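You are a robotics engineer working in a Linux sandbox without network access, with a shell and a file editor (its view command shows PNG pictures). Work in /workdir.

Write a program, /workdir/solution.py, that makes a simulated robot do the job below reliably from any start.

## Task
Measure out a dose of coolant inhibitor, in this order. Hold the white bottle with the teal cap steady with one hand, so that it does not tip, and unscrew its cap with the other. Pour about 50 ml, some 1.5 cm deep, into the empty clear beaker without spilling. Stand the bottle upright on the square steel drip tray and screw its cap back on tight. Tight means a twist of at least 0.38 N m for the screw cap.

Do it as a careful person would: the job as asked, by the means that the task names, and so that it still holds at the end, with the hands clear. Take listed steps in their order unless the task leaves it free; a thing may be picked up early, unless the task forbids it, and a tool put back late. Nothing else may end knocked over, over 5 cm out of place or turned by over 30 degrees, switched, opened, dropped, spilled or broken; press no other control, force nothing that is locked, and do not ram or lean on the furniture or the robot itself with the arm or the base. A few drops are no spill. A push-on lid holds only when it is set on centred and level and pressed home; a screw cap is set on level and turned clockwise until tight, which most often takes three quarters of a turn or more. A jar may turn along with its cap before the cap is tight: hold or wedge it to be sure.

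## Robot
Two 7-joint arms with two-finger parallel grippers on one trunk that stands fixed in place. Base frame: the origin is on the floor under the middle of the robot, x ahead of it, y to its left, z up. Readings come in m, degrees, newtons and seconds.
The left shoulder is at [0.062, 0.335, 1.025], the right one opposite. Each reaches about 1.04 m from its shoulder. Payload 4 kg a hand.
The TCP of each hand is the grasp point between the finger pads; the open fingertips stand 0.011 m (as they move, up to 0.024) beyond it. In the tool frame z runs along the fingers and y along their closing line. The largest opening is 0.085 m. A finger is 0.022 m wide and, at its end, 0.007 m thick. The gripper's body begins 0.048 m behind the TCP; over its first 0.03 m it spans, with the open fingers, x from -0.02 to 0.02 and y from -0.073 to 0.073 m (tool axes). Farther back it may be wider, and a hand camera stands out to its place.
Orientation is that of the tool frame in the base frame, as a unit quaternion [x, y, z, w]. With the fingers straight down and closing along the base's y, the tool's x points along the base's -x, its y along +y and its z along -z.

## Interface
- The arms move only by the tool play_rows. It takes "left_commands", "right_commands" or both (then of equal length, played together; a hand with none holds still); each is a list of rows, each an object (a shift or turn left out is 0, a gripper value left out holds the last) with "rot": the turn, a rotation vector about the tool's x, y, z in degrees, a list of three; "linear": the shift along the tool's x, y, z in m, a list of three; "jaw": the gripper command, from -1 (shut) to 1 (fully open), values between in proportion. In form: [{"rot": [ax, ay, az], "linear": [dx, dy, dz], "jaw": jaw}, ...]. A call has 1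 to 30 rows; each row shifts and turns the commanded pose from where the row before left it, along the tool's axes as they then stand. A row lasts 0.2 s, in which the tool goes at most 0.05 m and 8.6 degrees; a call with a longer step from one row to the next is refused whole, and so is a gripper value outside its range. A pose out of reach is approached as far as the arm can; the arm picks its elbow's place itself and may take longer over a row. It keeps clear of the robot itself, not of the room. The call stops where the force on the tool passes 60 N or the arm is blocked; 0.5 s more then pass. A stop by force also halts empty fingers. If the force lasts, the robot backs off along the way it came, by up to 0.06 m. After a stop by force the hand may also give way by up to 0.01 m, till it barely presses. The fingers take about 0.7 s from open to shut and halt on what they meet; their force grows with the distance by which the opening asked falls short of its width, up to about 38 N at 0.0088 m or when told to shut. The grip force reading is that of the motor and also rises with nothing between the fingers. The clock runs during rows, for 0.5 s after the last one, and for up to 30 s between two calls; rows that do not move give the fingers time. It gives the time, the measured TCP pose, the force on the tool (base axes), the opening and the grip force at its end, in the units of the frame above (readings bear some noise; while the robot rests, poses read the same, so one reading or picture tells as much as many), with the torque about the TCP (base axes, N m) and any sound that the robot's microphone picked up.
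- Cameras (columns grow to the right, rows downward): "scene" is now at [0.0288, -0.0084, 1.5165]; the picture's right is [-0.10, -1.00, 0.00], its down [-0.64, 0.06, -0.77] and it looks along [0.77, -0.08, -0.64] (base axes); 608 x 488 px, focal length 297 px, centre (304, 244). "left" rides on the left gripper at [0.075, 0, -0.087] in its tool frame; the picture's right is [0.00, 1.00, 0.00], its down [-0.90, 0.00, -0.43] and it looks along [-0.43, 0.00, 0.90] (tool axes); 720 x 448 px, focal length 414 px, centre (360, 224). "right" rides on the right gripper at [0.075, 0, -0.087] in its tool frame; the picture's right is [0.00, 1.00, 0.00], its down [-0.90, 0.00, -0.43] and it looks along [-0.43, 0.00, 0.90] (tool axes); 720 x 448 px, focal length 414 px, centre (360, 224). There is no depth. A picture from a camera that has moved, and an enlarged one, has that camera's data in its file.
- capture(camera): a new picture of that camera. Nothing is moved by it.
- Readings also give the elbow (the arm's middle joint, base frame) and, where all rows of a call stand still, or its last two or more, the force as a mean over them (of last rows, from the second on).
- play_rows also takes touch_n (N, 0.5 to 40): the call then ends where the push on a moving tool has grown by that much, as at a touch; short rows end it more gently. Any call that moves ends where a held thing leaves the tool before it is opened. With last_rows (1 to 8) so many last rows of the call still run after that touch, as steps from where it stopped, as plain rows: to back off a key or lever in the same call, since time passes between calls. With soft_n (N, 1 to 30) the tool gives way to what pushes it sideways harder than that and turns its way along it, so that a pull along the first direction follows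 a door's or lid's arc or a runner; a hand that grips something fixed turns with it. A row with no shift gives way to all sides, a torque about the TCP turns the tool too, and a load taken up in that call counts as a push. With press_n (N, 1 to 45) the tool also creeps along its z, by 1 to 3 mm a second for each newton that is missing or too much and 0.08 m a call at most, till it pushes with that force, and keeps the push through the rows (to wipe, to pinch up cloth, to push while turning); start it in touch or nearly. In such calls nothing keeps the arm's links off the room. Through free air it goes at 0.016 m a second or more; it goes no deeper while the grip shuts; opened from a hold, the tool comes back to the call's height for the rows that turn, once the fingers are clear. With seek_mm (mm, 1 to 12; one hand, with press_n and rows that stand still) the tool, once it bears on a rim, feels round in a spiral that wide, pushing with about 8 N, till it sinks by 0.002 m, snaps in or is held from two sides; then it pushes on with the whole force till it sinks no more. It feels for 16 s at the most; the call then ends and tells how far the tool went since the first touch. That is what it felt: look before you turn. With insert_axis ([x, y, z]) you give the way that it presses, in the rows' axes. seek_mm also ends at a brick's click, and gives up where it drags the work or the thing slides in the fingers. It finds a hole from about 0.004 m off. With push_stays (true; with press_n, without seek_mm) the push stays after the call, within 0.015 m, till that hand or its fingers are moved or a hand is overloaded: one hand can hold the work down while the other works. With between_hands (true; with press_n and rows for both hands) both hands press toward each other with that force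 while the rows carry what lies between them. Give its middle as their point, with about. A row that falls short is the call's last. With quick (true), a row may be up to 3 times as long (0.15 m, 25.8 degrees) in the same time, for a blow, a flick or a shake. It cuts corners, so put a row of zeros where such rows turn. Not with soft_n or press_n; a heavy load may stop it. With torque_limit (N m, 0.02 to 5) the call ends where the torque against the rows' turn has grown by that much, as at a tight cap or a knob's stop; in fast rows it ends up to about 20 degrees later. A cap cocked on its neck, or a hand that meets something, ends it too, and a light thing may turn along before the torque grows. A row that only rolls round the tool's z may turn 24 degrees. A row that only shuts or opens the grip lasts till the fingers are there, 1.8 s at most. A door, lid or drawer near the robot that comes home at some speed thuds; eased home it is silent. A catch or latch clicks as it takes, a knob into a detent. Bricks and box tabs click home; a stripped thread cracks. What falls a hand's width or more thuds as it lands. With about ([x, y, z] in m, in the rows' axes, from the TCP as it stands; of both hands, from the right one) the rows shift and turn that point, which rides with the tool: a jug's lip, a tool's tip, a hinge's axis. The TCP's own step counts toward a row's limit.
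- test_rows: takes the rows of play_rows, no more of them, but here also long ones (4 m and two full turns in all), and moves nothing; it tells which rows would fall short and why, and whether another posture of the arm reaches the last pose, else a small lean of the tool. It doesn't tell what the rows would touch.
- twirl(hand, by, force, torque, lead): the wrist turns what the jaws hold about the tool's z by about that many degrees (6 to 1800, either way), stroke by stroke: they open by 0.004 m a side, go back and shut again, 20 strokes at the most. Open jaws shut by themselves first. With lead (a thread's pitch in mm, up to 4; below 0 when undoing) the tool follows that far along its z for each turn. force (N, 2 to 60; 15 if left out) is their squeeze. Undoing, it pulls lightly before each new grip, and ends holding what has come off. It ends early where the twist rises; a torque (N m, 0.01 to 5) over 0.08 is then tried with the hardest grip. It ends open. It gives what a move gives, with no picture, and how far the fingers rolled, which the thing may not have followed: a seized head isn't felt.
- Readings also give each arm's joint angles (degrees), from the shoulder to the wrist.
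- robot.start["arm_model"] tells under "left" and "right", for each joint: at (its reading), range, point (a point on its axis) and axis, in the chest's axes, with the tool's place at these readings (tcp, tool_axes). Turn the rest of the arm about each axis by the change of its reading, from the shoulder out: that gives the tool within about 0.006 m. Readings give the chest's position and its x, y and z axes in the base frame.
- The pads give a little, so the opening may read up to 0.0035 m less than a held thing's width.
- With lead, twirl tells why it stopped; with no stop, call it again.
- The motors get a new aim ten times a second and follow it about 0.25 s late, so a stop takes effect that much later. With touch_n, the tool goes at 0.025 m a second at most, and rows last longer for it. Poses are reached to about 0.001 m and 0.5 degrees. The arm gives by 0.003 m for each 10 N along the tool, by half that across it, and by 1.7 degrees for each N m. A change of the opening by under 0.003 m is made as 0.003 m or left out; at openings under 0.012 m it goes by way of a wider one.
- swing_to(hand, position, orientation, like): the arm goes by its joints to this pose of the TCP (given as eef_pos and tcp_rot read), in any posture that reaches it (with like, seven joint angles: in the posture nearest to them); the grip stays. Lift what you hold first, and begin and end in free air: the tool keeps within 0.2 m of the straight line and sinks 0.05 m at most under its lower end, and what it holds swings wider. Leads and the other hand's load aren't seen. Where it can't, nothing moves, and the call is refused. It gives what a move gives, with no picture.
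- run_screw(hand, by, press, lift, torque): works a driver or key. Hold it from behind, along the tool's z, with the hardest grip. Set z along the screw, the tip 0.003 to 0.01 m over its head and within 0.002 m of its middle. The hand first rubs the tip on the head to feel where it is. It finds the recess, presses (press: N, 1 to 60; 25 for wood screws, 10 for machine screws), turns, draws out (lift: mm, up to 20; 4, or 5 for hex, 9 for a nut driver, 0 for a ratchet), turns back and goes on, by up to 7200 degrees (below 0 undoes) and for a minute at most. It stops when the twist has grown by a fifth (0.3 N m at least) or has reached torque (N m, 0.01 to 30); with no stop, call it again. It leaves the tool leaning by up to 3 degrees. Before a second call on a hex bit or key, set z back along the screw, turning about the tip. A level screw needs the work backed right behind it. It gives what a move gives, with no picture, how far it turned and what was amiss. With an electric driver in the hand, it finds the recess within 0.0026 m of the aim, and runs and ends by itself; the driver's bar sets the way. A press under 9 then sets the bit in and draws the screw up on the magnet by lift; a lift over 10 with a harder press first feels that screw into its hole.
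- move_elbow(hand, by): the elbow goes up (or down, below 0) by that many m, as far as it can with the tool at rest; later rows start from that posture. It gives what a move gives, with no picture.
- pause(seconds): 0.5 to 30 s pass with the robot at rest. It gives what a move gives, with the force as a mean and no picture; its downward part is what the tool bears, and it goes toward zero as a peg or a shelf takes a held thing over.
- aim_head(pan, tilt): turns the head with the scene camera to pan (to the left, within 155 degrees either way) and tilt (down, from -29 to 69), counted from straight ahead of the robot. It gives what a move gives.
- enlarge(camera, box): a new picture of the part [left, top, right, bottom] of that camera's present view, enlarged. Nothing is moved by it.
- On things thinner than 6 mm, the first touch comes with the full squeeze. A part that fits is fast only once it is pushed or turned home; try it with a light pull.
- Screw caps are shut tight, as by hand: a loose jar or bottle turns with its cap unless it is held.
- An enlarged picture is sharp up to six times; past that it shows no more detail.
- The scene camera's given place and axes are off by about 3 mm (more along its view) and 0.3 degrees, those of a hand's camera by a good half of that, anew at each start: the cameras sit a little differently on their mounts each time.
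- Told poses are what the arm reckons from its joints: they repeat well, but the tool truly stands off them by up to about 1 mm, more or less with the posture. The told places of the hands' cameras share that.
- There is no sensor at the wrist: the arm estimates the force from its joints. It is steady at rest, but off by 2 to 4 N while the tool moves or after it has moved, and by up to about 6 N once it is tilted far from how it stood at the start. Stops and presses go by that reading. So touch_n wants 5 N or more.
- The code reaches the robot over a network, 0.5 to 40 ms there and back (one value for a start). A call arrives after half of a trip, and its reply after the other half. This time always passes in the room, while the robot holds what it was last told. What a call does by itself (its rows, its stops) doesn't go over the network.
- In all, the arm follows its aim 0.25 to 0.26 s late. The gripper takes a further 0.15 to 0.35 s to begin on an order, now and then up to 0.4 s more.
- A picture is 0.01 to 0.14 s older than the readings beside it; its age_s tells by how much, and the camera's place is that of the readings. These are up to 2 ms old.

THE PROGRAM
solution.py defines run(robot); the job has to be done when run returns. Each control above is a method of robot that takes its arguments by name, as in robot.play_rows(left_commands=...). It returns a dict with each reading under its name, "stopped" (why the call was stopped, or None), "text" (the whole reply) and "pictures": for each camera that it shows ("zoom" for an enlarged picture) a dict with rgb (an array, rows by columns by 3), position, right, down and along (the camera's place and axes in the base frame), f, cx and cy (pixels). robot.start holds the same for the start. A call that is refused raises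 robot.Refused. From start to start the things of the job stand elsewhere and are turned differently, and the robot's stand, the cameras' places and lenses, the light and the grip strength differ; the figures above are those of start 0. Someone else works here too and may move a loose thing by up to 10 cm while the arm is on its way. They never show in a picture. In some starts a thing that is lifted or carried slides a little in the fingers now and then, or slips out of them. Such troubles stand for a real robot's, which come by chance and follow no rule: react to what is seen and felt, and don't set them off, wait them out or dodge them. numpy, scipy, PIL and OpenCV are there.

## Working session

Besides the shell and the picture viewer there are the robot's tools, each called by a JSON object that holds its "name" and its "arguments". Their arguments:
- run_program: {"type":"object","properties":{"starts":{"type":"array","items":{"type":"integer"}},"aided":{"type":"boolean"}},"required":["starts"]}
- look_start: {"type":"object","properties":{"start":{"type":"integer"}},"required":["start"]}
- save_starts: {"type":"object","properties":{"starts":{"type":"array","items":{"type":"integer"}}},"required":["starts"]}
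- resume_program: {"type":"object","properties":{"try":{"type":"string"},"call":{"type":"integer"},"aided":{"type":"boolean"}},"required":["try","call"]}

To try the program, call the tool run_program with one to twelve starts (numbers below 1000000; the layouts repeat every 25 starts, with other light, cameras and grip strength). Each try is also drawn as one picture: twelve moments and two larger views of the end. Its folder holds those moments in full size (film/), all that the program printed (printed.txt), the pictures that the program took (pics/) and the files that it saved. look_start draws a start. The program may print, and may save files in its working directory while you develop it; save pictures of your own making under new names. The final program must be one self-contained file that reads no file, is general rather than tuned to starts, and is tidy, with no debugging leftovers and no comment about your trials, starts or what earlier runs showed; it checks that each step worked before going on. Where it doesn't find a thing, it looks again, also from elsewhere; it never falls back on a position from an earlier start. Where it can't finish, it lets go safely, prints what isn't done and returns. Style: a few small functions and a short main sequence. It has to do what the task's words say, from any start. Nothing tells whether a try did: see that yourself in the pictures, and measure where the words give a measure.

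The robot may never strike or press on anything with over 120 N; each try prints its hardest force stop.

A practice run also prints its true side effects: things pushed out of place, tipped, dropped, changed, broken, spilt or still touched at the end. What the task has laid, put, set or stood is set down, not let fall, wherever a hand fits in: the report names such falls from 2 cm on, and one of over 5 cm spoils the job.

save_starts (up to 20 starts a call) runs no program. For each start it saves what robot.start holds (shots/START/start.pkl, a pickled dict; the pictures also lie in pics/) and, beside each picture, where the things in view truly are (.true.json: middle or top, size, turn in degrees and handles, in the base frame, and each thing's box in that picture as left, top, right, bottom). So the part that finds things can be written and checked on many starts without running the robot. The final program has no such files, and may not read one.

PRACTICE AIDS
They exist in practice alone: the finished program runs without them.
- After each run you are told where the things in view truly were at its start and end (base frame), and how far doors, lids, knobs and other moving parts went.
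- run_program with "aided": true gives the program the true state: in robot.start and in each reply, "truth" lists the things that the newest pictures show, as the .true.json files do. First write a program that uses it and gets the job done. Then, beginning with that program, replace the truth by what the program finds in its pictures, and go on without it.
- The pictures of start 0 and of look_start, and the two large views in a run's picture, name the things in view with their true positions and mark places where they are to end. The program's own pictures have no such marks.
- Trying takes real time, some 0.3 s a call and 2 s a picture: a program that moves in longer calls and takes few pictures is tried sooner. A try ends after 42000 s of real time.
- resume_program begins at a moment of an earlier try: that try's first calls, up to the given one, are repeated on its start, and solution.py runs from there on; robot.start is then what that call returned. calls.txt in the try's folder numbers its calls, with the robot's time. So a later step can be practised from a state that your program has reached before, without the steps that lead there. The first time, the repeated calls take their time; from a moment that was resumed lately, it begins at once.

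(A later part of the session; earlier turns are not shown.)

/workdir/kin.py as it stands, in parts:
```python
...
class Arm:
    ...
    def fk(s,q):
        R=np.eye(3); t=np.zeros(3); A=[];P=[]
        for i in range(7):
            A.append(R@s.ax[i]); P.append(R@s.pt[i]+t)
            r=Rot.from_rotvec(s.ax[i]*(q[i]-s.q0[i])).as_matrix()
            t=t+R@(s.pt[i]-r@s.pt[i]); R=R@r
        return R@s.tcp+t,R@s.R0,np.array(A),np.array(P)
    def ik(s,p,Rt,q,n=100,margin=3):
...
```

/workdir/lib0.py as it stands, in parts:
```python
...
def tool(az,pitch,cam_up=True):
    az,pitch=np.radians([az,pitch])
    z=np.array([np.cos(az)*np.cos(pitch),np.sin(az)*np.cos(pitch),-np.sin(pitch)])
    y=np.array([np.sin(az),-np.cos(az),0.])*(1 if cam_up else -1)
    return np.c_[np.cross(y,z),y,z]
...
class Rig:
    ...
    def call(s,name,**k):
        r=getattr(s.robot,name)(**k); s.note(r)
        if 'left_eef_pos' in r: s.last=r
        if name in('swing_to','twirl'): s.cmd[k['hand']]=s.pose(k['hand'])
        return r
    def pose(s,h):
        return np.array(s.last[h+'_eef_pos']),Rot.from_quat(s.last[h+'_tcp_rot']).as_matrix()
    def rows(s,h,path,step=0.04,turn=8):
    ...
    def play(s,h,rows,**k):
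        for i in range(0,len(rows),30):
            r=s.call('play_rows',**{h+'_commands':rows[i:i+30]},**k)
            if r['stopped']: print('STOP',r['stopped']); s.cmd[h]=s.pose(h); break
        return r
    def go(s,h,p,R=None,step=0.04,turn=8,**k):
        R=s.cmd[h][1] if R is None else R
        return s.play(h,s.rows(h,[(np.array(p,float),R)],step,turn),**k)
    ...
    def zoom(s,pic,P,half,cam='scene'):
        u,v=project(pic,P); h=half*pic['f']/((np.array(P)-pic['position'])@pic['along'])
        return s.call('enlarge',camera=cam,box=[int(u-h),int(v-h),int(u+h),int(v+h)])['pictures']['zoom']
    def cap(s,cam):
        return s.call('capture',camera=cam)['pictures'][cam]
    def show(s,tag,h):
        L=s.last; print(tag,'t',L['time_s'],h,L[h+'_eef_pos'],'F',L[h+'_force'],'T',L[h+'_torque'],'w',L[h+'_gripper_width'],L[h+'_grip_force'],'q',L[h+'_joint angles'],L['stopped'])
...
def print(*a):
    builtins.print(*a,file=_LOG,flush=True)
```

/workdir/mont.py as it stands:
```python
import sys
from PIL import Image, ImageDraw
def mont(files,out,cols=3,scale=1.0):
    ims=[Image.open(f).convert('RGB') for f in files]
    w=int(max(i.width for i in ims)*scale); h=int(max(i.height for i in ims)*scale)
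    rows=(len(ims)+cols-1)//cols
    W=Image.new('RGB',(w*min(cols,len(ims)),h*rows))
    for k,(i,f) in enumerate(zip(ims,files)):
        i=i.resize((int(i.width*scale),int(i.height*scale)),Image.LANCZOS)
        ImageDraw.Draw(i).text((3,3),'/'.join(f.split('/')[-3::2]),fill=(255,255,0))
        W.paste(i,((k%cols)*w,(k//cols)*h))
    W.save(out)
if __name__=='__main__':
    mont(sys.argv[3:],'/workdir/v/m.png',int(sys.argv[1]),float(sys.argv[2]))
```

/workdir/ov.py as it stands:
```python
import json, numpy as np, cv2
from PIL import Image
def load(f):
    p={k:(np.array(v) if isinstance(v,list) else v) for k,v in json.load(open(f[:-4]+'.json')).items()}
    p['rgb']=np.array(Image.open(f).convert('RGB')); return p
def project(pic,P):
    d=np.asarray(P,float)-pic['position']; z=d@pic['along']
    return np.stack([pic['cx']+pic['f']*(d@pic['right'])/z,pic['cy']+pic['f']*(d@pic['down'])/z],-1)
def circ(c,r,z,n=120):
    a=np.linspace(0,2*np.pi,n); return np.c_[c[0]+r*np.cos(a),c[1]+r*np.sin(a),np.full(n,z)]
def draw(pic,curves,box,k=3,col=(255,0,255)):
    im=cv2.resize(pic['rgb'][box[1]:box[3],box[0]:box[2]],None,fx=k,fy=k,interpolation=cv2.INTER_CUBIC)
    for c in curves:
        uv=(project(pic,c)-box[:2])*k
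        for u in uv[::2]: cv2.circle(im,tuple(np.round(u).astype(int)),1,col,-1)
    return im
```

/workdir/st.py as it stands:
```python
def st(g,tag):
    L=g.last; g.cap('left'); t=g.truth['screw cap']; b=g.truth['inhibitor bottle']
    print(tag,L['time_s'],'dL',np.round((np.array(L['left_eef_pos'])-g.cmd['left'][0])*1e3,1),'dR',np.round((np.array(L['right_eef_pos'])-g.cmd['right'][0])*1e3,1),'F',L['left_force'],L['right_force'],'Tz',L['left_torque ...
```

```bash
cd /workdir/runs/; cd $(ls -d * | tail -1); grep -v '^\[\]' log.txt | cut -c1-180 | sed -n '1,4p;12p;19,22p'; cd pics; python3 /workdir/mont.py 6 0.5 $(ls *zoom.png | tail -17) $(ls *scene.png | tail -1)
```

```text
over t 83.2 right [0.711, -0.3851, 1.0502] F [0.6, -1.6, -4.4] T [0.12, -0.16, 0.18] w 0.0653 37.4 q [-41.9, 40.6, -46.9, 122.6, -3.0, -52.9, 30.1] None
40 t 88.2 right [0.7119, -0.3999, 0.9479] F [-0.2, -1.7, -4.4] T [0.16, -0.22, 0.1] w 0.0653 37.8 q [-24.0, 52.7, -25.1, 124.6, -1.1, -76.8, 60.4] None
43 t 90.8 right [0.7115, -0.4037, 0.9483] F [0.2, -1.0, -2.9] T [0.15, 0.04, 0.0] w 0.0653 37.5 q [-23.5, 52.5, -23.8, 124.7, -0.9, -77.2, 62.1] None
46 t 93.3 right [0.7117, -0.4073, 0.948] F [0.6, 1.1, -3.0] T [0.14, 0.06, -0.22] w 0.0653 38.1 q [-22.7, 52.6, -22.3, 124.6, -0.8, -78.0, 64.2] None
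70 t 113.8 right [0.712, -0.4245, 0.9634] F [2.1, -1.9, -3.0] T [0.03, 0.03, 0.14] w 0.0653 37.6 q [-17.3, 51.1, -13.4, 124.6, -1.3, -81.5, 80.7] None
91 t 131.9 right [0.7119, -0.4239, 0.9894] F [0.4, -1.2, -3.6] T [0.08, -0.24, -0.11] w 0.0653 36.7 q [-10.9, 49.2, -5.5, 125.1, -2.7, -84.5, 95.3] None
{'inhibitor bottle': {'name': 'inhibitor bottle', 'centre': [0.711, -0.399, 0.989], 'size': [0.068, 0.066, 0.17], 'yaw': 179.0, 'tilt': 91, 'foot_top_z': [0.943, 1.035]}, 'clean be
```

View /workdir/v/m.png

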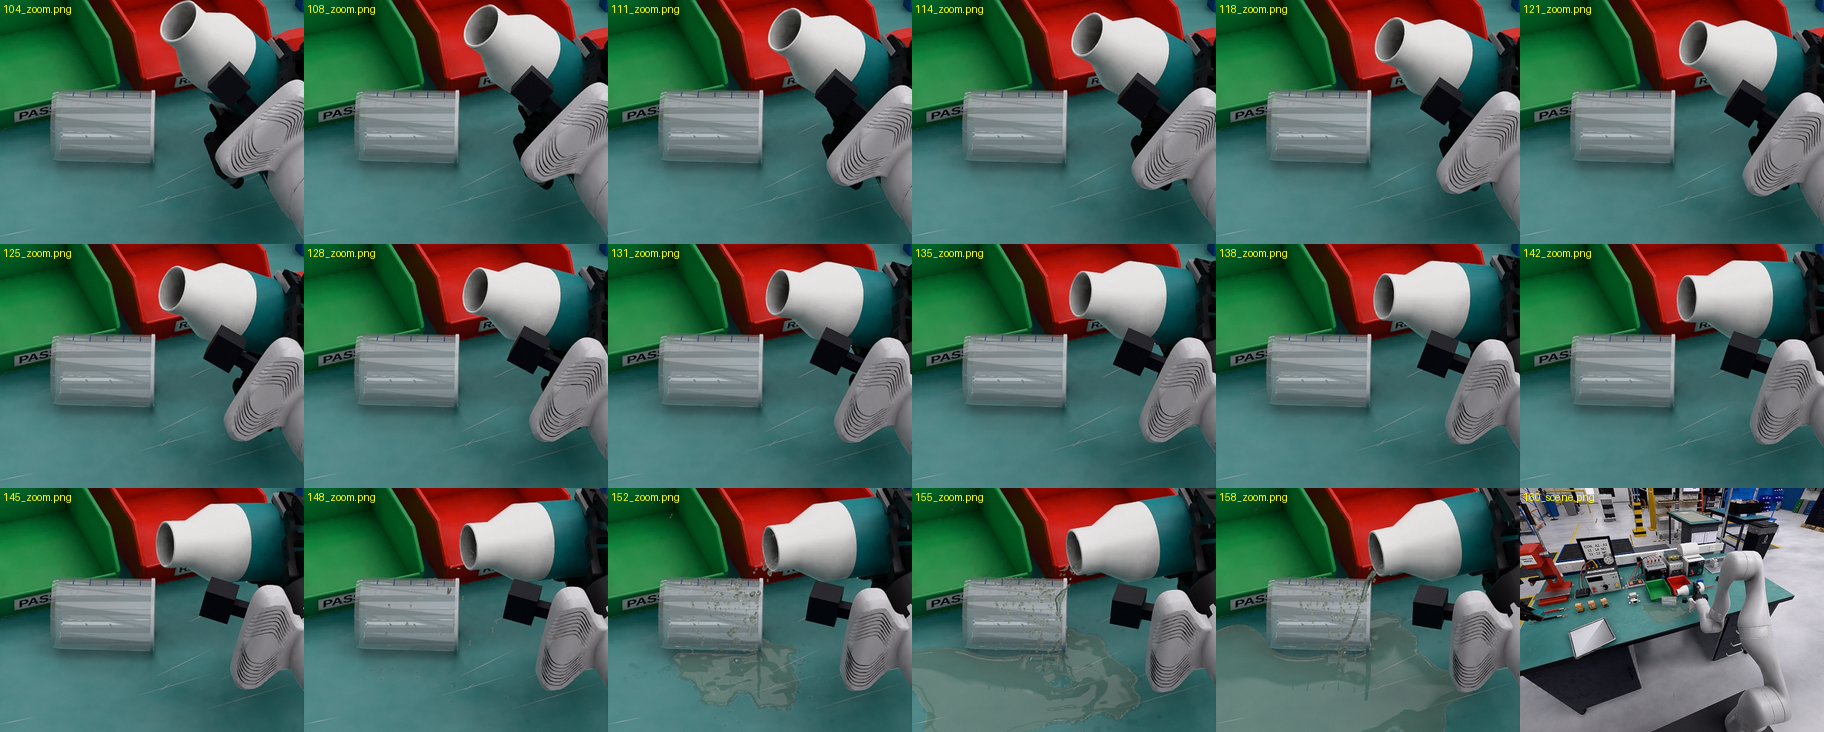

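```bash
cd /workdir
cat > e5.py <<'E'
def pour_pose(k,az,th):
    a=np.array([np.cos(np.radians(az)),np.sin(np.radians(az)),0]); l=np.array([-a[1],a[0],0])
    Q=Rot.from_rotvec(-a*np.radians(th)).as_matrix()
    z=0.955+np.interp(th,[0,30,45,60,70,80,90],[0.19,0.17,0.12,0.06,0.038,0.027,0.024])
    lip=np.array([k[0],k[1],z])-0.01*l
    return lip-Q@(0.02*l+[0,0,0.11]),Q@tool(az,10)
def run(robot):
    g=Rig(robot)
    k=np.array([0.712,-0.304,0.9])
    p,R=g.pose('right')
    g.go('right',p+[0,0,0.13],R,step=0.02)
    az=0
    p1,R1=pour_pose(k,az,0)
    g.go('right',[p1[0],p1[1]-0.05,p[2]+0.13],R1,step=0.025,turn=4); g.show('over','right')
    g.call('aim_head',pan=-20,tilt=42)
    pic=g.cap('scene')
    g.play('right',g.rows('right',[pour_pose(k,az,t) for t in range(30,76,5)],step=0.015,turn=4)); g.show('40','right')
    pic=g.cap('scene')
    for th in np.arange(79,90.1,1):
        g.play('right',g.rows('right',[pour_pose(k,az,th)],turn=1.5)); 
        r=g.call('pause',seconds=2.0); g.show(th,'right'); print([(k_,r[k_]) for k_ in r if not k_.startswith(('left','right','chest','head','text','truth','pict','time','stop'))])
        g.zoom(pic,k+[0,0,0.02],0.085)
    g.cap('right'); g.cap('scene'); print(g.truth)
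E
cat lib0.py st.py e5.py > solution.py
```

```text
(no output)
```

{"name": "resume_program", "arguments": {"try": "runs/007_start0", "call": 79, "aided": true}}

```text
start 0: the program ran to its end; ended at 130 s after 44 calls; force stops 0; side effects: inhibitor bottle tipped; inhibitor bottle is still touched; inhibitor bottle/cap is still touched; picture: runs/009_start0/film.png
truly, at the start (base frame, m): inhibitor bottle middle [0.718, -0.195, 0.945], turned -144.0 degrees; clean beaker middle [0.711, -0.304, 0.908], turned -146.0 degrees; drip tray top [0.646, 0.204, 0.867], turned 15.0 degrees; screw cap middle [0.718, -0.195, 1.025], turned -144.0 degrees; drip tray middle [0.646, 0.204, 0.869], turned 15.0 degrees
truly, at the end (base frame, m): inhibitor bottle middle [0.71, -0.399, 1.0], turned 179.0 degrees; clean beaker middle [0.712, -0.304, 0.908], turned -146.0 degrees; drip tray top [0.646, 0.204, 0.867], turned 15.0 degrees; screw cap middle [0.553, 0.296, 1.143], turned 126.0 degrees; insulated screwdriver middle [0.85, -0.601, 0.874], turned -90.0 degrees; picking bin middle [0.91, -0.412, 0.895], turned -90.0 degrees; picking bin middle [0.91, -0.242, 0.895], turned -90.0 degrees; terminal block middle [0.93, -0.6, 0.882], turned -90.0 degrees; drip tray middle [0.646, 0.204, 0.869], turned 15.0 degrees; marker printer power switch middle [1.034, -0.582, 0.91], turned to -0.0 degrees (shut 0.0, open 50.0); fuse middle [0.87, -0.062, 0.876], turned -90.0 degrees; cable gland middle [0.93, -0.77, 0.878], turned -90.0 degrees; relay middle [0.9, 0.28, 0.887], turned -90.0 degrees; fuse middle [0.94, -0.062, 0.874], turned -90.0 degrees; relay middle [0.9, 0.205, 0.887], turned -82.0 degrees
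truly, parts that move: relay tester test button slides from 0 (shut) to 4 (open) mm: -0 at the start, -0 to -0 on the way, -0 at the end; relay tester volts dial turns from 0 (shut) to 140 (open) degrees: 0 at the start, 0 to 0 on the way, 0 at the end; relay tester power switch turns from 0 (shut) to 50 (open) degrees: -0 at the start, -0 to -0 on the way, -0 at the end; marker printer power switch turns from 0 (shut) to 50 (open) degrees: -0 at the start, -0 to -0 on the way, -0 at the end; marker printer print button slides from 0 (shut) to 4 (open) mm: -0 at the start, -0 to -0 on the way, -0 at the end
```

```bash
cd /workdir/runs/; cd $(ls -d * | tail -1); grep '^\[(' log.txt | cut -c1-180; cd pics; python3 -c "
from PIL import Image; import glob
F=sorted(glob.glob('*zoom.png'))[-12:]
W=Image.new('RGB',(6*300,2*440))
for i,f in enumerate(F): W.paste(Image.open(f).crop((150,20,450,460)),(i%6*300,i//6*440))
W.save('/workdir/v/m.png')"
```

```text
(no output)
```

View /workdir/v/m.png

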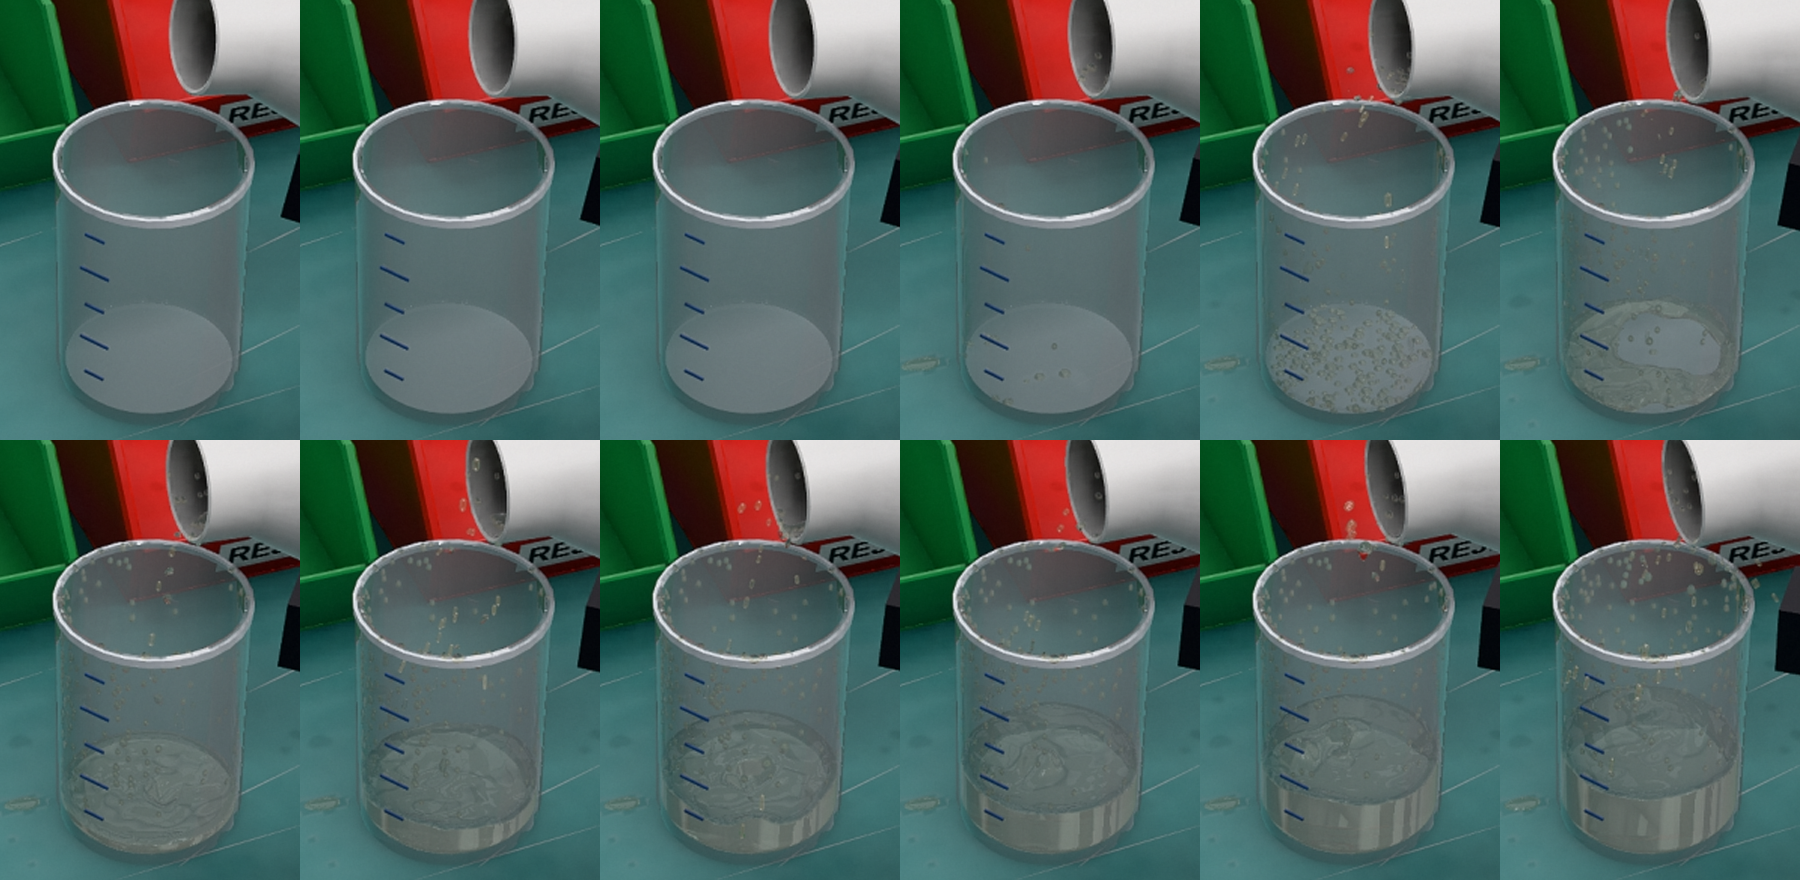

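```bash
cd /workdir; ls -l --time-style=full-iso runs/009_start0 | head -9 | cut -c30-; python3 -c "
from ov import *; import glob
F=sorted(glob.glob('runs/009_start0/pics/*zoom.png'))[-12:]
P=[load(f) for f in F]
print([(p['cx'],p['cy'],p['f']) for p in P[:3]])
def L(p): return np.log(cv2.GaussianBlur(p['rgb'].astype(np.float32),(0,0),1.2)+4)
r=L(P[1]); rows=[[],[],[]]
for i in (5,6,7,8,9,11):
    d=(L(P[i])-r)[220:460,170:430]
    rows[0].append(np.clip(128+(d[...,0]-d[...,2])*500,0,255))
    rows[1].append(np.clip(128+(d[...,1]-d[...,2])*700,0,255))
    rows[2].append(np.clip(128+d.mean(2)*400,0,255))
Image.fromarray(np.vstack([np.hstack(r) for r in rows]).astype(np.uint8)).save('v/m.png')
"
```

```text
343 1970-01-01 00:00:00.000000000 +0000 calls.txt
096 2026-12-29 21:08:35.052423280 +0000 film
041 1970-01-01 00:00:00.000000000 +0000 film.png
046 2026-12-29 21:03:41.980410919 +0000 log.txt
096 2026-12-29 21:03:41.966968792 +0000 pics
  0 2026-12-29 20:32:42.230871226 +0000 printed.txt
435 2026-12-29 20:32:41.965812717 +0000 solution.py
[(240.7, 406.7, 2682.8), (240.7, 406.7, 2682.8), (240.7, 406.7, 2682.8)]
```

View /workdir/v/m.png

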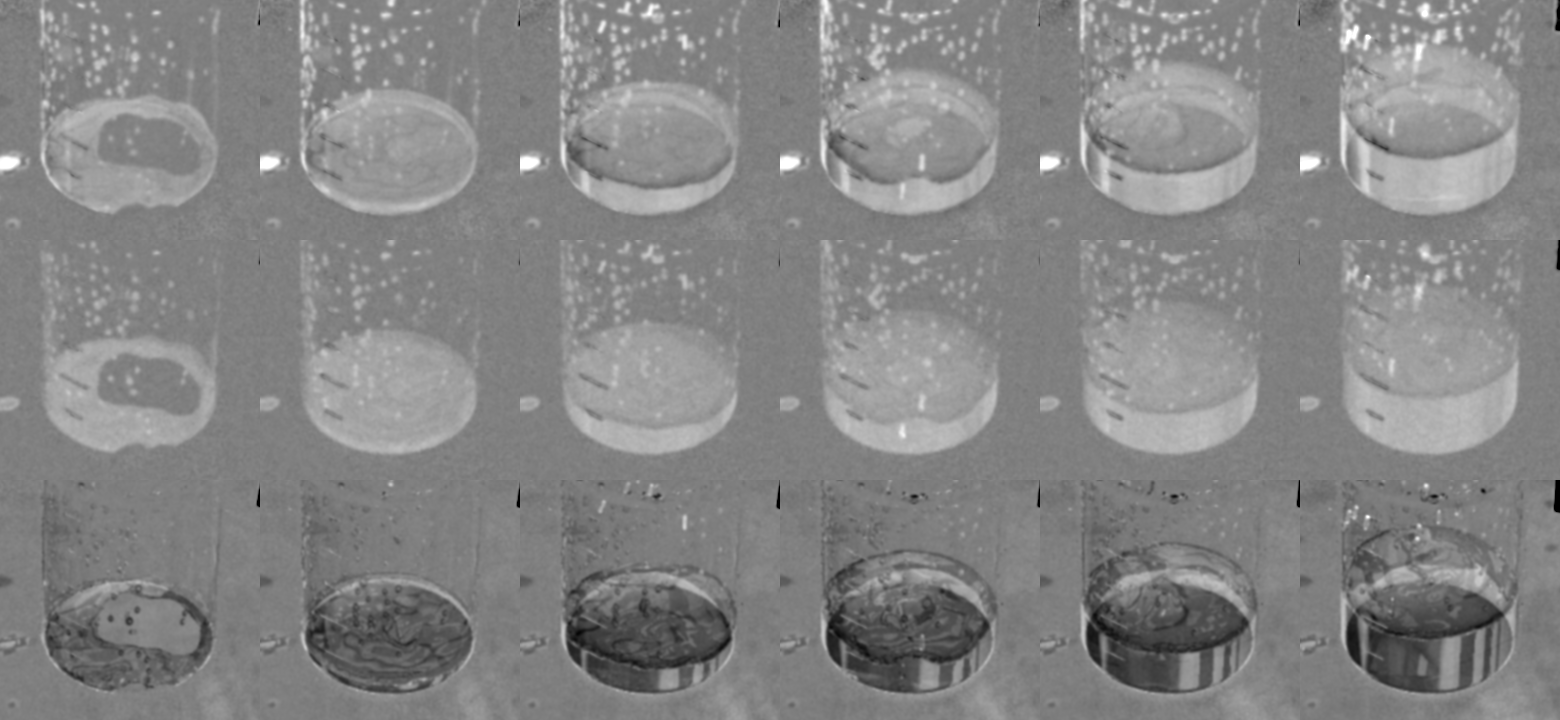

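```bash
cd /workdir/runs; for d in *; do echo $d $(stat -c %y $d/solution.py | cut -c12-19) $(stat -c %y $d/pics | cut -c12-19) $(stat -c %y $d/film | cut -c12-19); done; stat -c '%n %y' 009_start0/pics/*.png | cut -c17-60 | tail -18
```

```text
003_start0 19:56:04 19:56:37 19:56:46
004_start0 19:58:21 19:59:51 20:00:28
005_start0 20:01:47 20:04:15 20:04:58
006_start0 20:05:58 20:09:10 20:09:46
007_start0 20:10:19 20:12:41 20:13:12
008_start0 20:13:54 20:27:18 20:31:24
009_start0 20:32:41 21:03:41 21:08:35
094_zoom.png 1970-01-01 00:00:00.000000000 +
099_scene.png 1970-01-01 00:00:00.000000000 
102_scene.png 1970-01-01 00:00:00.000000000 
105_zoom.png 1970-01-01 00:00:00.000000000 +
109_zoom.png 1970-01-01 00:00:00.000000000 +
112_zoom.png 1970-01-01 00:00:00.000000000 +
116_zoom.png 1970-01-01 00:00:00.000000000 +
119_zoom.png 1970-01-01 00:00:00.000000000 +
123_zoom.png 1970-01-01 00:00:00.000000000 +
126_zoom.png 1970-01-01 00:00:00.000000000 +
130_zoom.png 1970-01-01 00:00:00.000000000 +
133_zoom.png 1970-01-01 00:00:00.000000000 +
137_zoom.png 1970-01-01 00:00:00.000000000 +
140_zoom.png 1970-01-01 00:00:00.000000000 +
144_zoom.png 1970-01-01 00:00:00.000000000 +
145_right.png 1970-01-01 00:00:00.000000000 
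146_scene.png 1970-01-01 00:00:00.000000000 
```

```bash
cd /workdir
cat > core.py <<'E'
"""Measure out a dose of inhibitor: the right hand holds and pours the bottle, the left works its cap."""
import cv2
import numpy as np
from scipy.optimize import minimize
from scipy.spatial.transform import Rotation

UP = np.array([0.0, 0.0, 1.0])
SHOULDER = {"left": np.array([0.062, 0.335]), "right": np.array([0.062, -0.335])}

# The bench and the things on it (m); heights count from a thing's foot.
BENCH = 0.86
BODY_R, BAND_LOW, BAND_HIGH, BODY_TOP = 0.033, 0.025, 0.095, 0.125
NECK_R, NECK_TOP = 0.020, 0.170
CAP_R, CAP_LOW, CAP_TOP, THREAD_PITCH = 0.0235, 0.157, 0.173, 0.004
BEAKER_R, BEAKER_H, BEAKER_BORE = 0.0335, 0.095, 0.031
TRAY_HALF, TRAY_FLOOR, TRAY_RIM = 0.10, 0.007, 0.018

GRIP_HEIGHT, BOTTLE_PITCH, CAP_PITCH = 0.065, 10, 60
CARRY_LIFT = 0.115


class Unfinished(Exception):
    """A step that could not be done."""


def heading(azimuth):
    return np.array([np.cos(np.radians(azimuth)), np.sin(np.radians(azimuth)), 0.0])


def bearing(vector):
    return np.degrees(np.arctan2(vector[1], vector[0]))


def turn(axis, degrees):
    return Rotation.from_rotvec(np.radians(degrees) * np.asarray(axis, float)).as_matrix()


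def tool_axes(azimuth, pitch):
    """Fingers toward the azimuth and pitched down, closing level, camera on top."""
    z = heading(azimuth) * np.cos(np.radians(pitch)) - UP * np.sin(np.radians(pitch))
    y = heading(azimuth - 90)
    return np.column_stack([np.cross(y, z), y, z])


class Rig:
    """The robot, with moves given as poses (position, axes) in the base frame."""

    def __init__(self, robot):
        self.robot, self.state = robot, robot.start
        self.head = robot.start["pictures"]["scene"]

    def call(self, control, **arguments):
        reply = getattr(self.robot, control)(**arguments)
        if "left_eef_pos" in reply:
            self.state = reply
        return reply

    def read(self, hand, name):
        return np.array(self.state[f"{hand}_{name}"])

    def pose(self, hand):
        return self.read(hand, "eef_pos"), Rotation.from_quat(self.read(hand, "tcp_rot")).as_matrix()

    def rows(self, hand, poses, step, degrees):
        position, axes = self.pose(hand)
        rows = []
        for goal, goal_axes in poses:
            spin = Rotation.from_matrix(axes.T @ goal_axes).as_rotvec(degrees=True)
            count = int(np.ceil(max(np.linalg.norm(goal - position) / step, np.linalg.norm(spin) / degrees, 1)))
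            for _ in range(count):
                rows.append({"rot": list(spin / count), "linear": list(axes.T @ (goal - position) / count)})
                axes = axes @ Rotation.from_rotvec(spin / count, degrees=True).as_matrix()
            position = goal
        return rows

    def move(self, hand, poses, step=0.035, degrees=7.5, **options):
        """Go through the poses; tell why the hand was stopped, or None."""
        rows = self.rows(hand, poses, step, degrees)
        for first in range(0, len(rows), 30):
            stopped = self.call("play_rows", **{f"{hand}_commands": rows[first:first + 30]}, **options)["stopped"]
            if stopped:
                return stopped
        return None

    def reaches(self, hand, poses):
        rows = self.rows(hand, poses, 0.3, 30)
        return "fall short" not in self.call("test_rows", **{f"{hand}_commands": rows})["text"]

    def jaw(self, hand, command):
        self.call("play_rows", **{f"{hand}_commands": [{"jaw": command}]})
        return float(self.read(hand, "gripper_width"))

    def picture(self, camera):
        return self.call("capture", camera=camera)["pictures"][camera]

    def close_up(self, point, radius):
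        """An enlarged head picture of what lies within the radius round a point."""
        size = np.array(self.head["rgb"].shape[1::-1])
        half = radius * self.head["f"] / ((point - self.head["position"]) @ self.head["along"]) * size / size[1]
        middle = np.clip(project(self.head, point), half, size - half)
        box = [int(v) for v in np.r_[middle - half, middle + half]]
        return self.call("enlarge", camera="scene", box=box)["pictures"]["zoom"]


def project(picture, points):
    ray = points - picture["position"]
    depth = np.maximum(ray @ picture["along"], 1e-3)
    return np.stack([picture["cx"] + picture["f"] * (ray @ picture["right"]) / depth,
                     picture["cy"] + picture["f"] * (ray @ picture["down"]) / depth], axis=-1)


PARK = {"left": (np.array([0.45, 0.52, 1.20]), tool_axes(-10, CAP_PITCH), [10, 0, 45, 90, -15, 72, 35]),
        "right": (np.array([0.58, -0.56, 1.15]), tool_axes(10, BOTTLE_PITCH), [-75, 35, -45, 120, 45, -35, -10])}


def park(rig, hand):
    position, axes, joints = PARK[hand]
    rig.call("swing_to", hand=hand, position=list(position), like=joints,
             orientation=list(Rotation.from_matrix(axes).as_quat()))


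def side_grip(foot, azimuth, back=0.0, lift=0.0):
    """The pose of the hand that holds a bottle standing on this foot."""
    axes = tool_axes(azimuth, BOTTLE_PITCH)
    return foot + UP * (GRIP_HEIGHT + lift) - back * axes[:, 2], axes


def hand_gap(foot, azimuth, beaker):
    """The room that the open hand, coming in at this azimuth, leaves to the beaker."""
    outline = [(0.0, 0.056)] + [(s, 0.076) for s in np.arange(0.04, 0.18, 0.02)] + \
              [(s, 0.05) for s in np.arange(0.2, 0.44, 0.03)]
    return min(np.linalg.norm((foot - s * heading(azimuth) - beaker)[:2]) - r for s, r in outline) - BEAKER_R


def grip_azimuths(foot, beaker):
    """Ways in for the bottle's hand, best first: clear of the beaker, then easy for the arm."""
    easy = bearing(foot[:2] - SHOULDER["right"]) + 15
    ways = [a for a in np.arange(-45, 91, 5) if hand_gap(foot, a, beaker) > 0.004]
    return sorted(ways, key=lambda a: abs(a - easy) - 3000 * min(hand_gap(foot, a, beaker), 0.025))
E
cat > dev.py <<'E'

import builtins, time as _time, json as _json
_LOG=open('log.txt','w'); _T0=_time.time(); TRUTH={}
def print(*a):
    builtins.print('[%4.0f]'%(_time.time()-_T0),*a,file=_LOG,flush=True)
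def _note(r):
    for t in r.get('truth',[]) or []:
        if 'centre' in t: TRUTH[t['name']]=t
_call=Rig.call
def _logged(self,control,**k):
    r=_call(self,control,**k); _note(r)
    extra=[(a,r[a]) for a in r if any(w in a for w in ('sound','reach','short','heard','microphone'))]
    if r.get('stopped') or (extra and control!='test_rows'): print('   !',control,r.get('stopped'),extra)
    if r.get('pictures') and r.get('truth'):
        with open('truth.jsonl','a') as f:
            f.write(_json.dumps({'cam':list(r['pictures'])[0],'pos':list(map(float,list(r['pictures'].values())[0]['position'])),'truth':[t for t in r['truth'] if t['name'] in('inhibitor bottle','screw cap','clean beaker','drip tray')]})+'\n')
    return r
Rig.call=_logged
def foot_of(n):
    t=TRUTH[n]; return np.array([t['centre'][0],t['centre'][1],t['foot_top_z'][0]])
def show(rig,tag,h):
    L=rig.state; print(tag,'t',L['time_s'],h,L[h+'_eef_pos'],'F',L[h+'_force'],'w',L[h+'_gripper_width'],L[h+'_grip_force'],'q',np.round(L[h+'_joint angles']).astype(int).tolist())
def inhand(rig,tag,h,n):
    t=TRUTH[n]; p,R=rig.pose(h); print(tag,'t',rig.state['time_s'],n,t['centre'],'in hand',np.round(R.T@(np.array(t['centre'])-p)*1e3,1),'tilt',t['tilt'],'w',rig.state[h+'_gripper_width'],rig.state[h+'_grip_force'])
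E
cat > e6.py <<'E'
def run(robot):
    rig=Rig(robot); _note(robot.start)
    for h in ('left','right'): park(rig,h); show(rig,'park',h)
    rig.call('aim_head',pan=0,tilt=40); rig.head=rig.picture('scene')
    for y in (0.38,0,-0.38): rig.close_up(np.array([0.72,y,0.92]),0.22)
    print({k:(v['centre'],v['yaw']) for k,v in TRUTH.items() if k in('inhibitor bottle','clean beaker','drip tray','picking bin')})
    b=foot_of('inhibitor bottle'); k=foot_of('clean beaker')
    for az in grip_azimuths(b,k):
        if rig.reaches('right',[side_grip(b,az,0.1,0.12),side_grip(b,az,0.1),side_grip(b,az)]): break
        print('no',az)
    print('az',az,hand_gap(b,az,k))
    rig.move('right',[side_grip(b,az,0.1,0.12)]); show(rig,'high','right')
    for back,lift in ((0.1,0.12),(0.1,0.0),(0.05,0),(0,0)):
        rig.move('right',[side_grip(b,az,back,lift)],step=0.025); rig.picture('right'); show(rig,'pre','right')
        if np.linalg.norm(foot_of('inhibitor bottle')-b)>0.004 or np.linalg.norm(foot_of('clean beaker')-k)>0.004:
            print('MOVED',back,lift,foot_of('inhibitor bottle')-b,foot_of('clean beaker')-k); b=foot_of('inhibitor bottle'); k=foot_of('clean beaker')
            if back<0.1: return
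            rig.move('right',[side_grip(b,az,back,lift)],step=0.025); rig.picture('right')
    rig.jaw('right',-1); rig.picture('right'); inhand(rig,'grip','right','inhibitor bottle')
    rig.move('right',[side_grip(b,az,0,CARRY_LIFT)],step=0.02); rig.picture('right'); inhand(rig,'lift','right','inhibitor bottle')
    t=foot_of('drip tray')+UP*TRAY_FLOOR; az=bearing(t[:2]-SHOULDER['right']); t=t-0.04*heading(az)
    rig.move('right',[side_grip(t,az,0,CARRY_LIFT)],step=0.025); rig.picture('right'); inhand(rig,'carry','right','inhibitor bottle'); show(rig,'over','right')
    rig.move('right',[side_grip(t,az,0,0.02)],step=0.025); rig.picture('right'); inhand(rig,'low','right','inhibitor bottle')
    rig.move('right',[side_grip(t,az,0,-0.01)],step=0.004,touch_n=6); rig.picture('right'); inhand(rig,'down','right','inhibitor bottle'); show(rig,'down','right')
    rig.close_up(t,0.2)
    print({k:(v['centre'],v['yaw']) for k,v in TRUTH.items() if k in('inhibitor bottle','clean beaker','drip tray')})
E
python3 - <<'E'
from kin import *
a=Arm('left'); q,ok=a.ik(np.array([0.45,0.52,1.2]),tool(-10,60),np.radians([10,0,45,90,-15,72,35])); print(ok,np.round(np.degrees(q)),a.fk(q)[3][3])
a=Arm('right'); q,ok=a.ik(np.array([0.58,-0.56,1.15]),tool(10,10),np.radians([-75,35,-45,120,45,-35,-10])); print(ok,np.round(np.degrees(q)),a.fk(q)[3][3])
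E
cat core.py dev.py e6.py > solution.py
```

```text
True [  6.  -0.  49.  86. -24.  76.  55.] [0.06439441 0.3371532  1.44558991]
True [-97.  34. -65. 114.  85. -32. -38.] [ 0.02305971 -0.5578696   1.37671108]
```

{"name": "run_program", "arguments": {"starts": [1,8,11,17], "aided": true}}

```text
start 1: the program ran to its end; ended at 36 s after 28 calls; force stops 0; side effects: inhibitor bottle is still touched; picture: runs/010_start1/film.png
truly, at the start (base frame, m): inhibitor bottle middle [0.669, -0.032, 0.945], turned -91.0 degrees; clean beaker middle [0.665, -0.196, 0.908], turned 174.0 degrees; drip tray top [0.682, 0.278, 0.867], turned -19.0 degrees; screw cap middle [0.669, -0.032, 1.025], turned -91.0 degrees
truly, at the end (base frame, m): inhibitor bottle middle [0.654, 0.25, 0.953], turned -76.0 degrees; clean beaker middle [0.665, -0.196, 0.908], turned 174.0 degrees; drip tray top [0.682, 0.278, 0.867], turned -19.0 degrees; drip tray middle [0.682, 0.278, 0.869], turned -19.0 degrees; screw cap middle [0.654, 0.25, 1.033], turned -76.0 degrees; fuse middle [0.783, 0.05, 0.876], turned -90.0 degrees; relay middle [0.9, 0.255, 0.887], turned -82.0 degrees; relay middle [0.9, 0.18, 0.887], turned -74.0 degrees; relay middle [0.9, 0.33, 0.887], turned -90.0 degrees; fuse middle [0.853, 0.05, 0.874], turned -90.0 degrees; power lead middle [0.88, 0.51, 0.868], turned -90.0 degrees; relay tester power switch middle [1.034, 0.238, 0.912], turned to -0.0 degrees (shut 0.0, open 50.0); relay tester volts dial middle [1.037, 0.16, 0.92], turned to 0.0 degrees (shut 0.0, open 140.0); power lead middle [0.95, 0.51, 0.868], turned -90.0 degrees; picking bin middle [0.823, -0.13, 0.895], turned -90.0 degrees
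truly, parts that move: fuse tester power switch turns from 0 (shut) to 50 (open) degrees: -0 at the start, -0 to -0 on the way, -0 at the end; relay tester test button slides from 0 (shut) to 4 (open) mm: -0 at the start, -0 to -0 on the way, -0 at the end; relay tester volts dial turns from 0 (shut) to 140 (open) degrees: 0 at the start, 0 to 0 on the way, 0 at the end; fuse tester test button slides from 0 (shut) to 4 (open) mm: -0 at the start, -0 to -0 on the way, -0 at the end; relay tester power switch turns from 0 (shut) to 50 (open) degrees: -0 at the start, -0 to -0 on the way, -0 at the end

start 8: the program ran to its end; ended at 36 s after 28 calls; force stops 0; side effects: inhibitor bottle is still touched; picture: runs/010_start8/film.png
truly, at the start (base frame, m): inhibitor bottle middle [0.684, -0.185, 0.945], turned -56.0 degrees; clean beaker middle [0.582, -0.308, 0.908], turned 91.0 degrees; drip tray top [0.652, 0.088, 0.867], turned 132.0 degrees; screw cap middle [0.684, -0.185, 1.025], turned -56.0 degrees; drip tray middle [0.652, 0.088, 0.869], turned 132.0 degrees
truly, at the end (base frame, m): inhibitor bottle middle [0.622, 0.063, 0.953], turned -11.0 degrees; clean beaker middle [0.582, -0.308, 0.908], turned 91.0 degrees; drip tray top [0.652, 0.088, 0.867], turned 132.0 degrees; drip tray middle [0.652, 0.088, 0.869], turned 132.0 degrees; screw cap middle [0.622, 0.063, 1.033], turned -11.0 degrees; relay middle [0.9, 0.08, 0.887], turned -74.0 degrees; fuse middle [0.87, -0.083, 0.876], turned -90.0 degrees; relay middle [0.9, 0.155, 0.887], turned -82.0 degrees; relay middle [0.9, 0.23, 0.887], turned -90.0 degrees; fuse middle [0.94, -0.083, 0.874], turned -90.0 degrees; relay tester volts dial middle [1.037,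 0.06, 0.92], turned to 0.0 degrees (shut 0.0, open 140.0); relay tester power switch middle [1.034, 0.138, 0.912], turned to -0.0 degrees (shut 0.0, open 50.0); relay tester test button middle [1.041, -0.018, 0.92], slid to -0.0 (shut 0.0, open 0.004); power lead middle [0.88, 0.41, 0.868], turned -90.0 degrees; picking bin middle [0.91, -0.263, 0.895], turned -90.0 degrees
truly, parts that move: fuse tester power switch turns from 0 (shut) to 50 (open) degrees: -0 at the start, -0 to -0 on the way, -0 at the end; relay tester test button slides from 0 (shut) to 4 (open) mm: -0 at the start, -0 to -0 on the way, -0 at the end; fuse tester test button slides from 0 (shut) to 4 (open) mm: -0 at the start, -0 to -0 on the way, -0 at the end; relay tester volts dial turns from 0 (shut) to 140 (open) degrees: 0 at the start, 0 to 0 on the way, 0 at the end; relay tester power switch turns from 0 (shut) to 50 (open) degrees: -0 at the start, -0 to -0 on the way, -0 at the end

start 11: the program ran to its end; ended at 37 s after 28 calls; force stops 0; side effects: inhibitor bottle is still touched; picture: runs/010_start11/film.png
truly, at the start (base frame, m): inhibitor bottle middle [0.813, 0.005, 0.945], turned -30.0 degrees; clean beaker middle [0.789, -0.14, 0.908], turned 161.0 degrees; drip tray top [0.776, 0.387, 0.867], turned 112.0 degrees
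truly, at the end (base frame, m): inhibitor bottle middle [0.749, 0.359, 0.953], turned 0.0 degrees; clean beaker middle [0.789, -0.14, 0.908], turned 161.0 degrees; drip tray top [0.776, 0.387, 0.867], turned 112.0 degrees; drip tray middle [0.776, 0.387, 0.869], turned 112.0 degrees; screw cap middle [0.749, 0.359, 1.033], turned 0.0 degrees; power lead middle [0.93, 0.46, 0.868], turned -90.0 degrees; relay middle [0.95, 0.28, 0.887], turned -90.0 degrees; relay middle [0.95, 0.205, 0.887], turned -82.0 degrees; power lead middle [1.0, 0.46, 0.868], turned -90.0 degrees; relay middle [0.95, 0.13, 0.887], turned -74.0 degrees; relay tester power switch middle [1.084, 0.188, 0.912], turned to -0.0 degrees (shut 0.0, open 50.0); fuse middle [0.943, 0.0, 0.876], turned -90.0 degrees; relay tester volts dial middle [1.087, 0.11, 0.92], turned to 0.0 degrees (shut 0.0, open 140.0); lug press ram middle [1.15, 0.46, 1.065], slid to -0.0 (shut 0.0, open 0.08); fuse middle [1.013, 0.0, 0.874], turned -90.0 degrees
truly, parts that move: relay tester volts dial turns from 0 (shut) to 140 (open) degrees: 0 at the start, 0 to 0 on the way, 0 at the end; relay tester test button slides from 0 (shut) to 4 (open) mm: -0 at the start, -0 to -0 on the way, -0 at the end; relay tester power switch turns from 0 (shut) to 50 (open) degrees: -0 at the start, -0 to -0 on the way, -0 at the end; fuse tester power switch turns from 0 (shut) to 50 (open) degrees: -0 at the start, -0 to -0 on the way, -0 at the end; fuse tester test button slides from 0 (shut) to 4 (open) mm: -0 at the start, -0 to -0 on the way, -0 at the end; lug press ram slides from 0 (shut) to 80 (open) mm: -0 at the start, -0 to -0 on the way, -0 at the end

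start 17: the program ran to its end; ended at 40 s after 28 calls; force stops 0; side effects: inhibitor bottle is still touched; picture: runs/010_start17/film.png
truly, at the start (base frame, m): inhibitor bottle middle [0.619, 0.198, 0.945], turned 136.0 degrees; clean beaker middle [0.604, -0.262, 0.908], turned 114.0 degrees; drip tray top [0.673, 0.482, 0.867], turned -133.0 degrees; screw cap middle [0.619, 0.198, 1.025], turned 136.0 degrees
truly, at the end (base frame, m): inhibitor bottle middle [0.649, 0.45, 0.953], turned 129.0 degrees; clean beaker middle [0.604, -0.262, 0.908], turned 114.0 degrees; drip tray top [0.673, 0.482, 0.867], turned -133.0 degrees; drip tray middle [0.673, 0.482, 0.869], turned -133.0 degrees; screw cap middle [0.649, 0.45, 1.033], turned 129.0 degrees; power lead middle [0.88, 0.51, 0.868], turned -90.0 degrees; relay middle [0.9, 0.33, 0.887], turned -90.0 degrees; power lead middle [0.95, 0.51, 0.868], turned -90.0 degrees; relay middle [0.9, 0.255, 0.887], turned -82.0 degrees; relay middle [0.9, 0.18, 0.887], turned -74.0 degrees; fuse middle [0.87, 0.091, 0.876], turned -90.0 degrees; relay tester power switch middle [1.034, 0.238, 0.912], turned to -0.0 degrees (shut 0.0, open 50.0)
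truly, parts that move: relay tester volts dial turns from 0 (shut) to 140 (open) degrees: 0 at the start, 0 to 0 on the way, 0 at the end; relay tester power switch turns from 0 (shut) to 50 (open) degrees: -0 at the start, -0 to -0 on the way, -0 at the end
```

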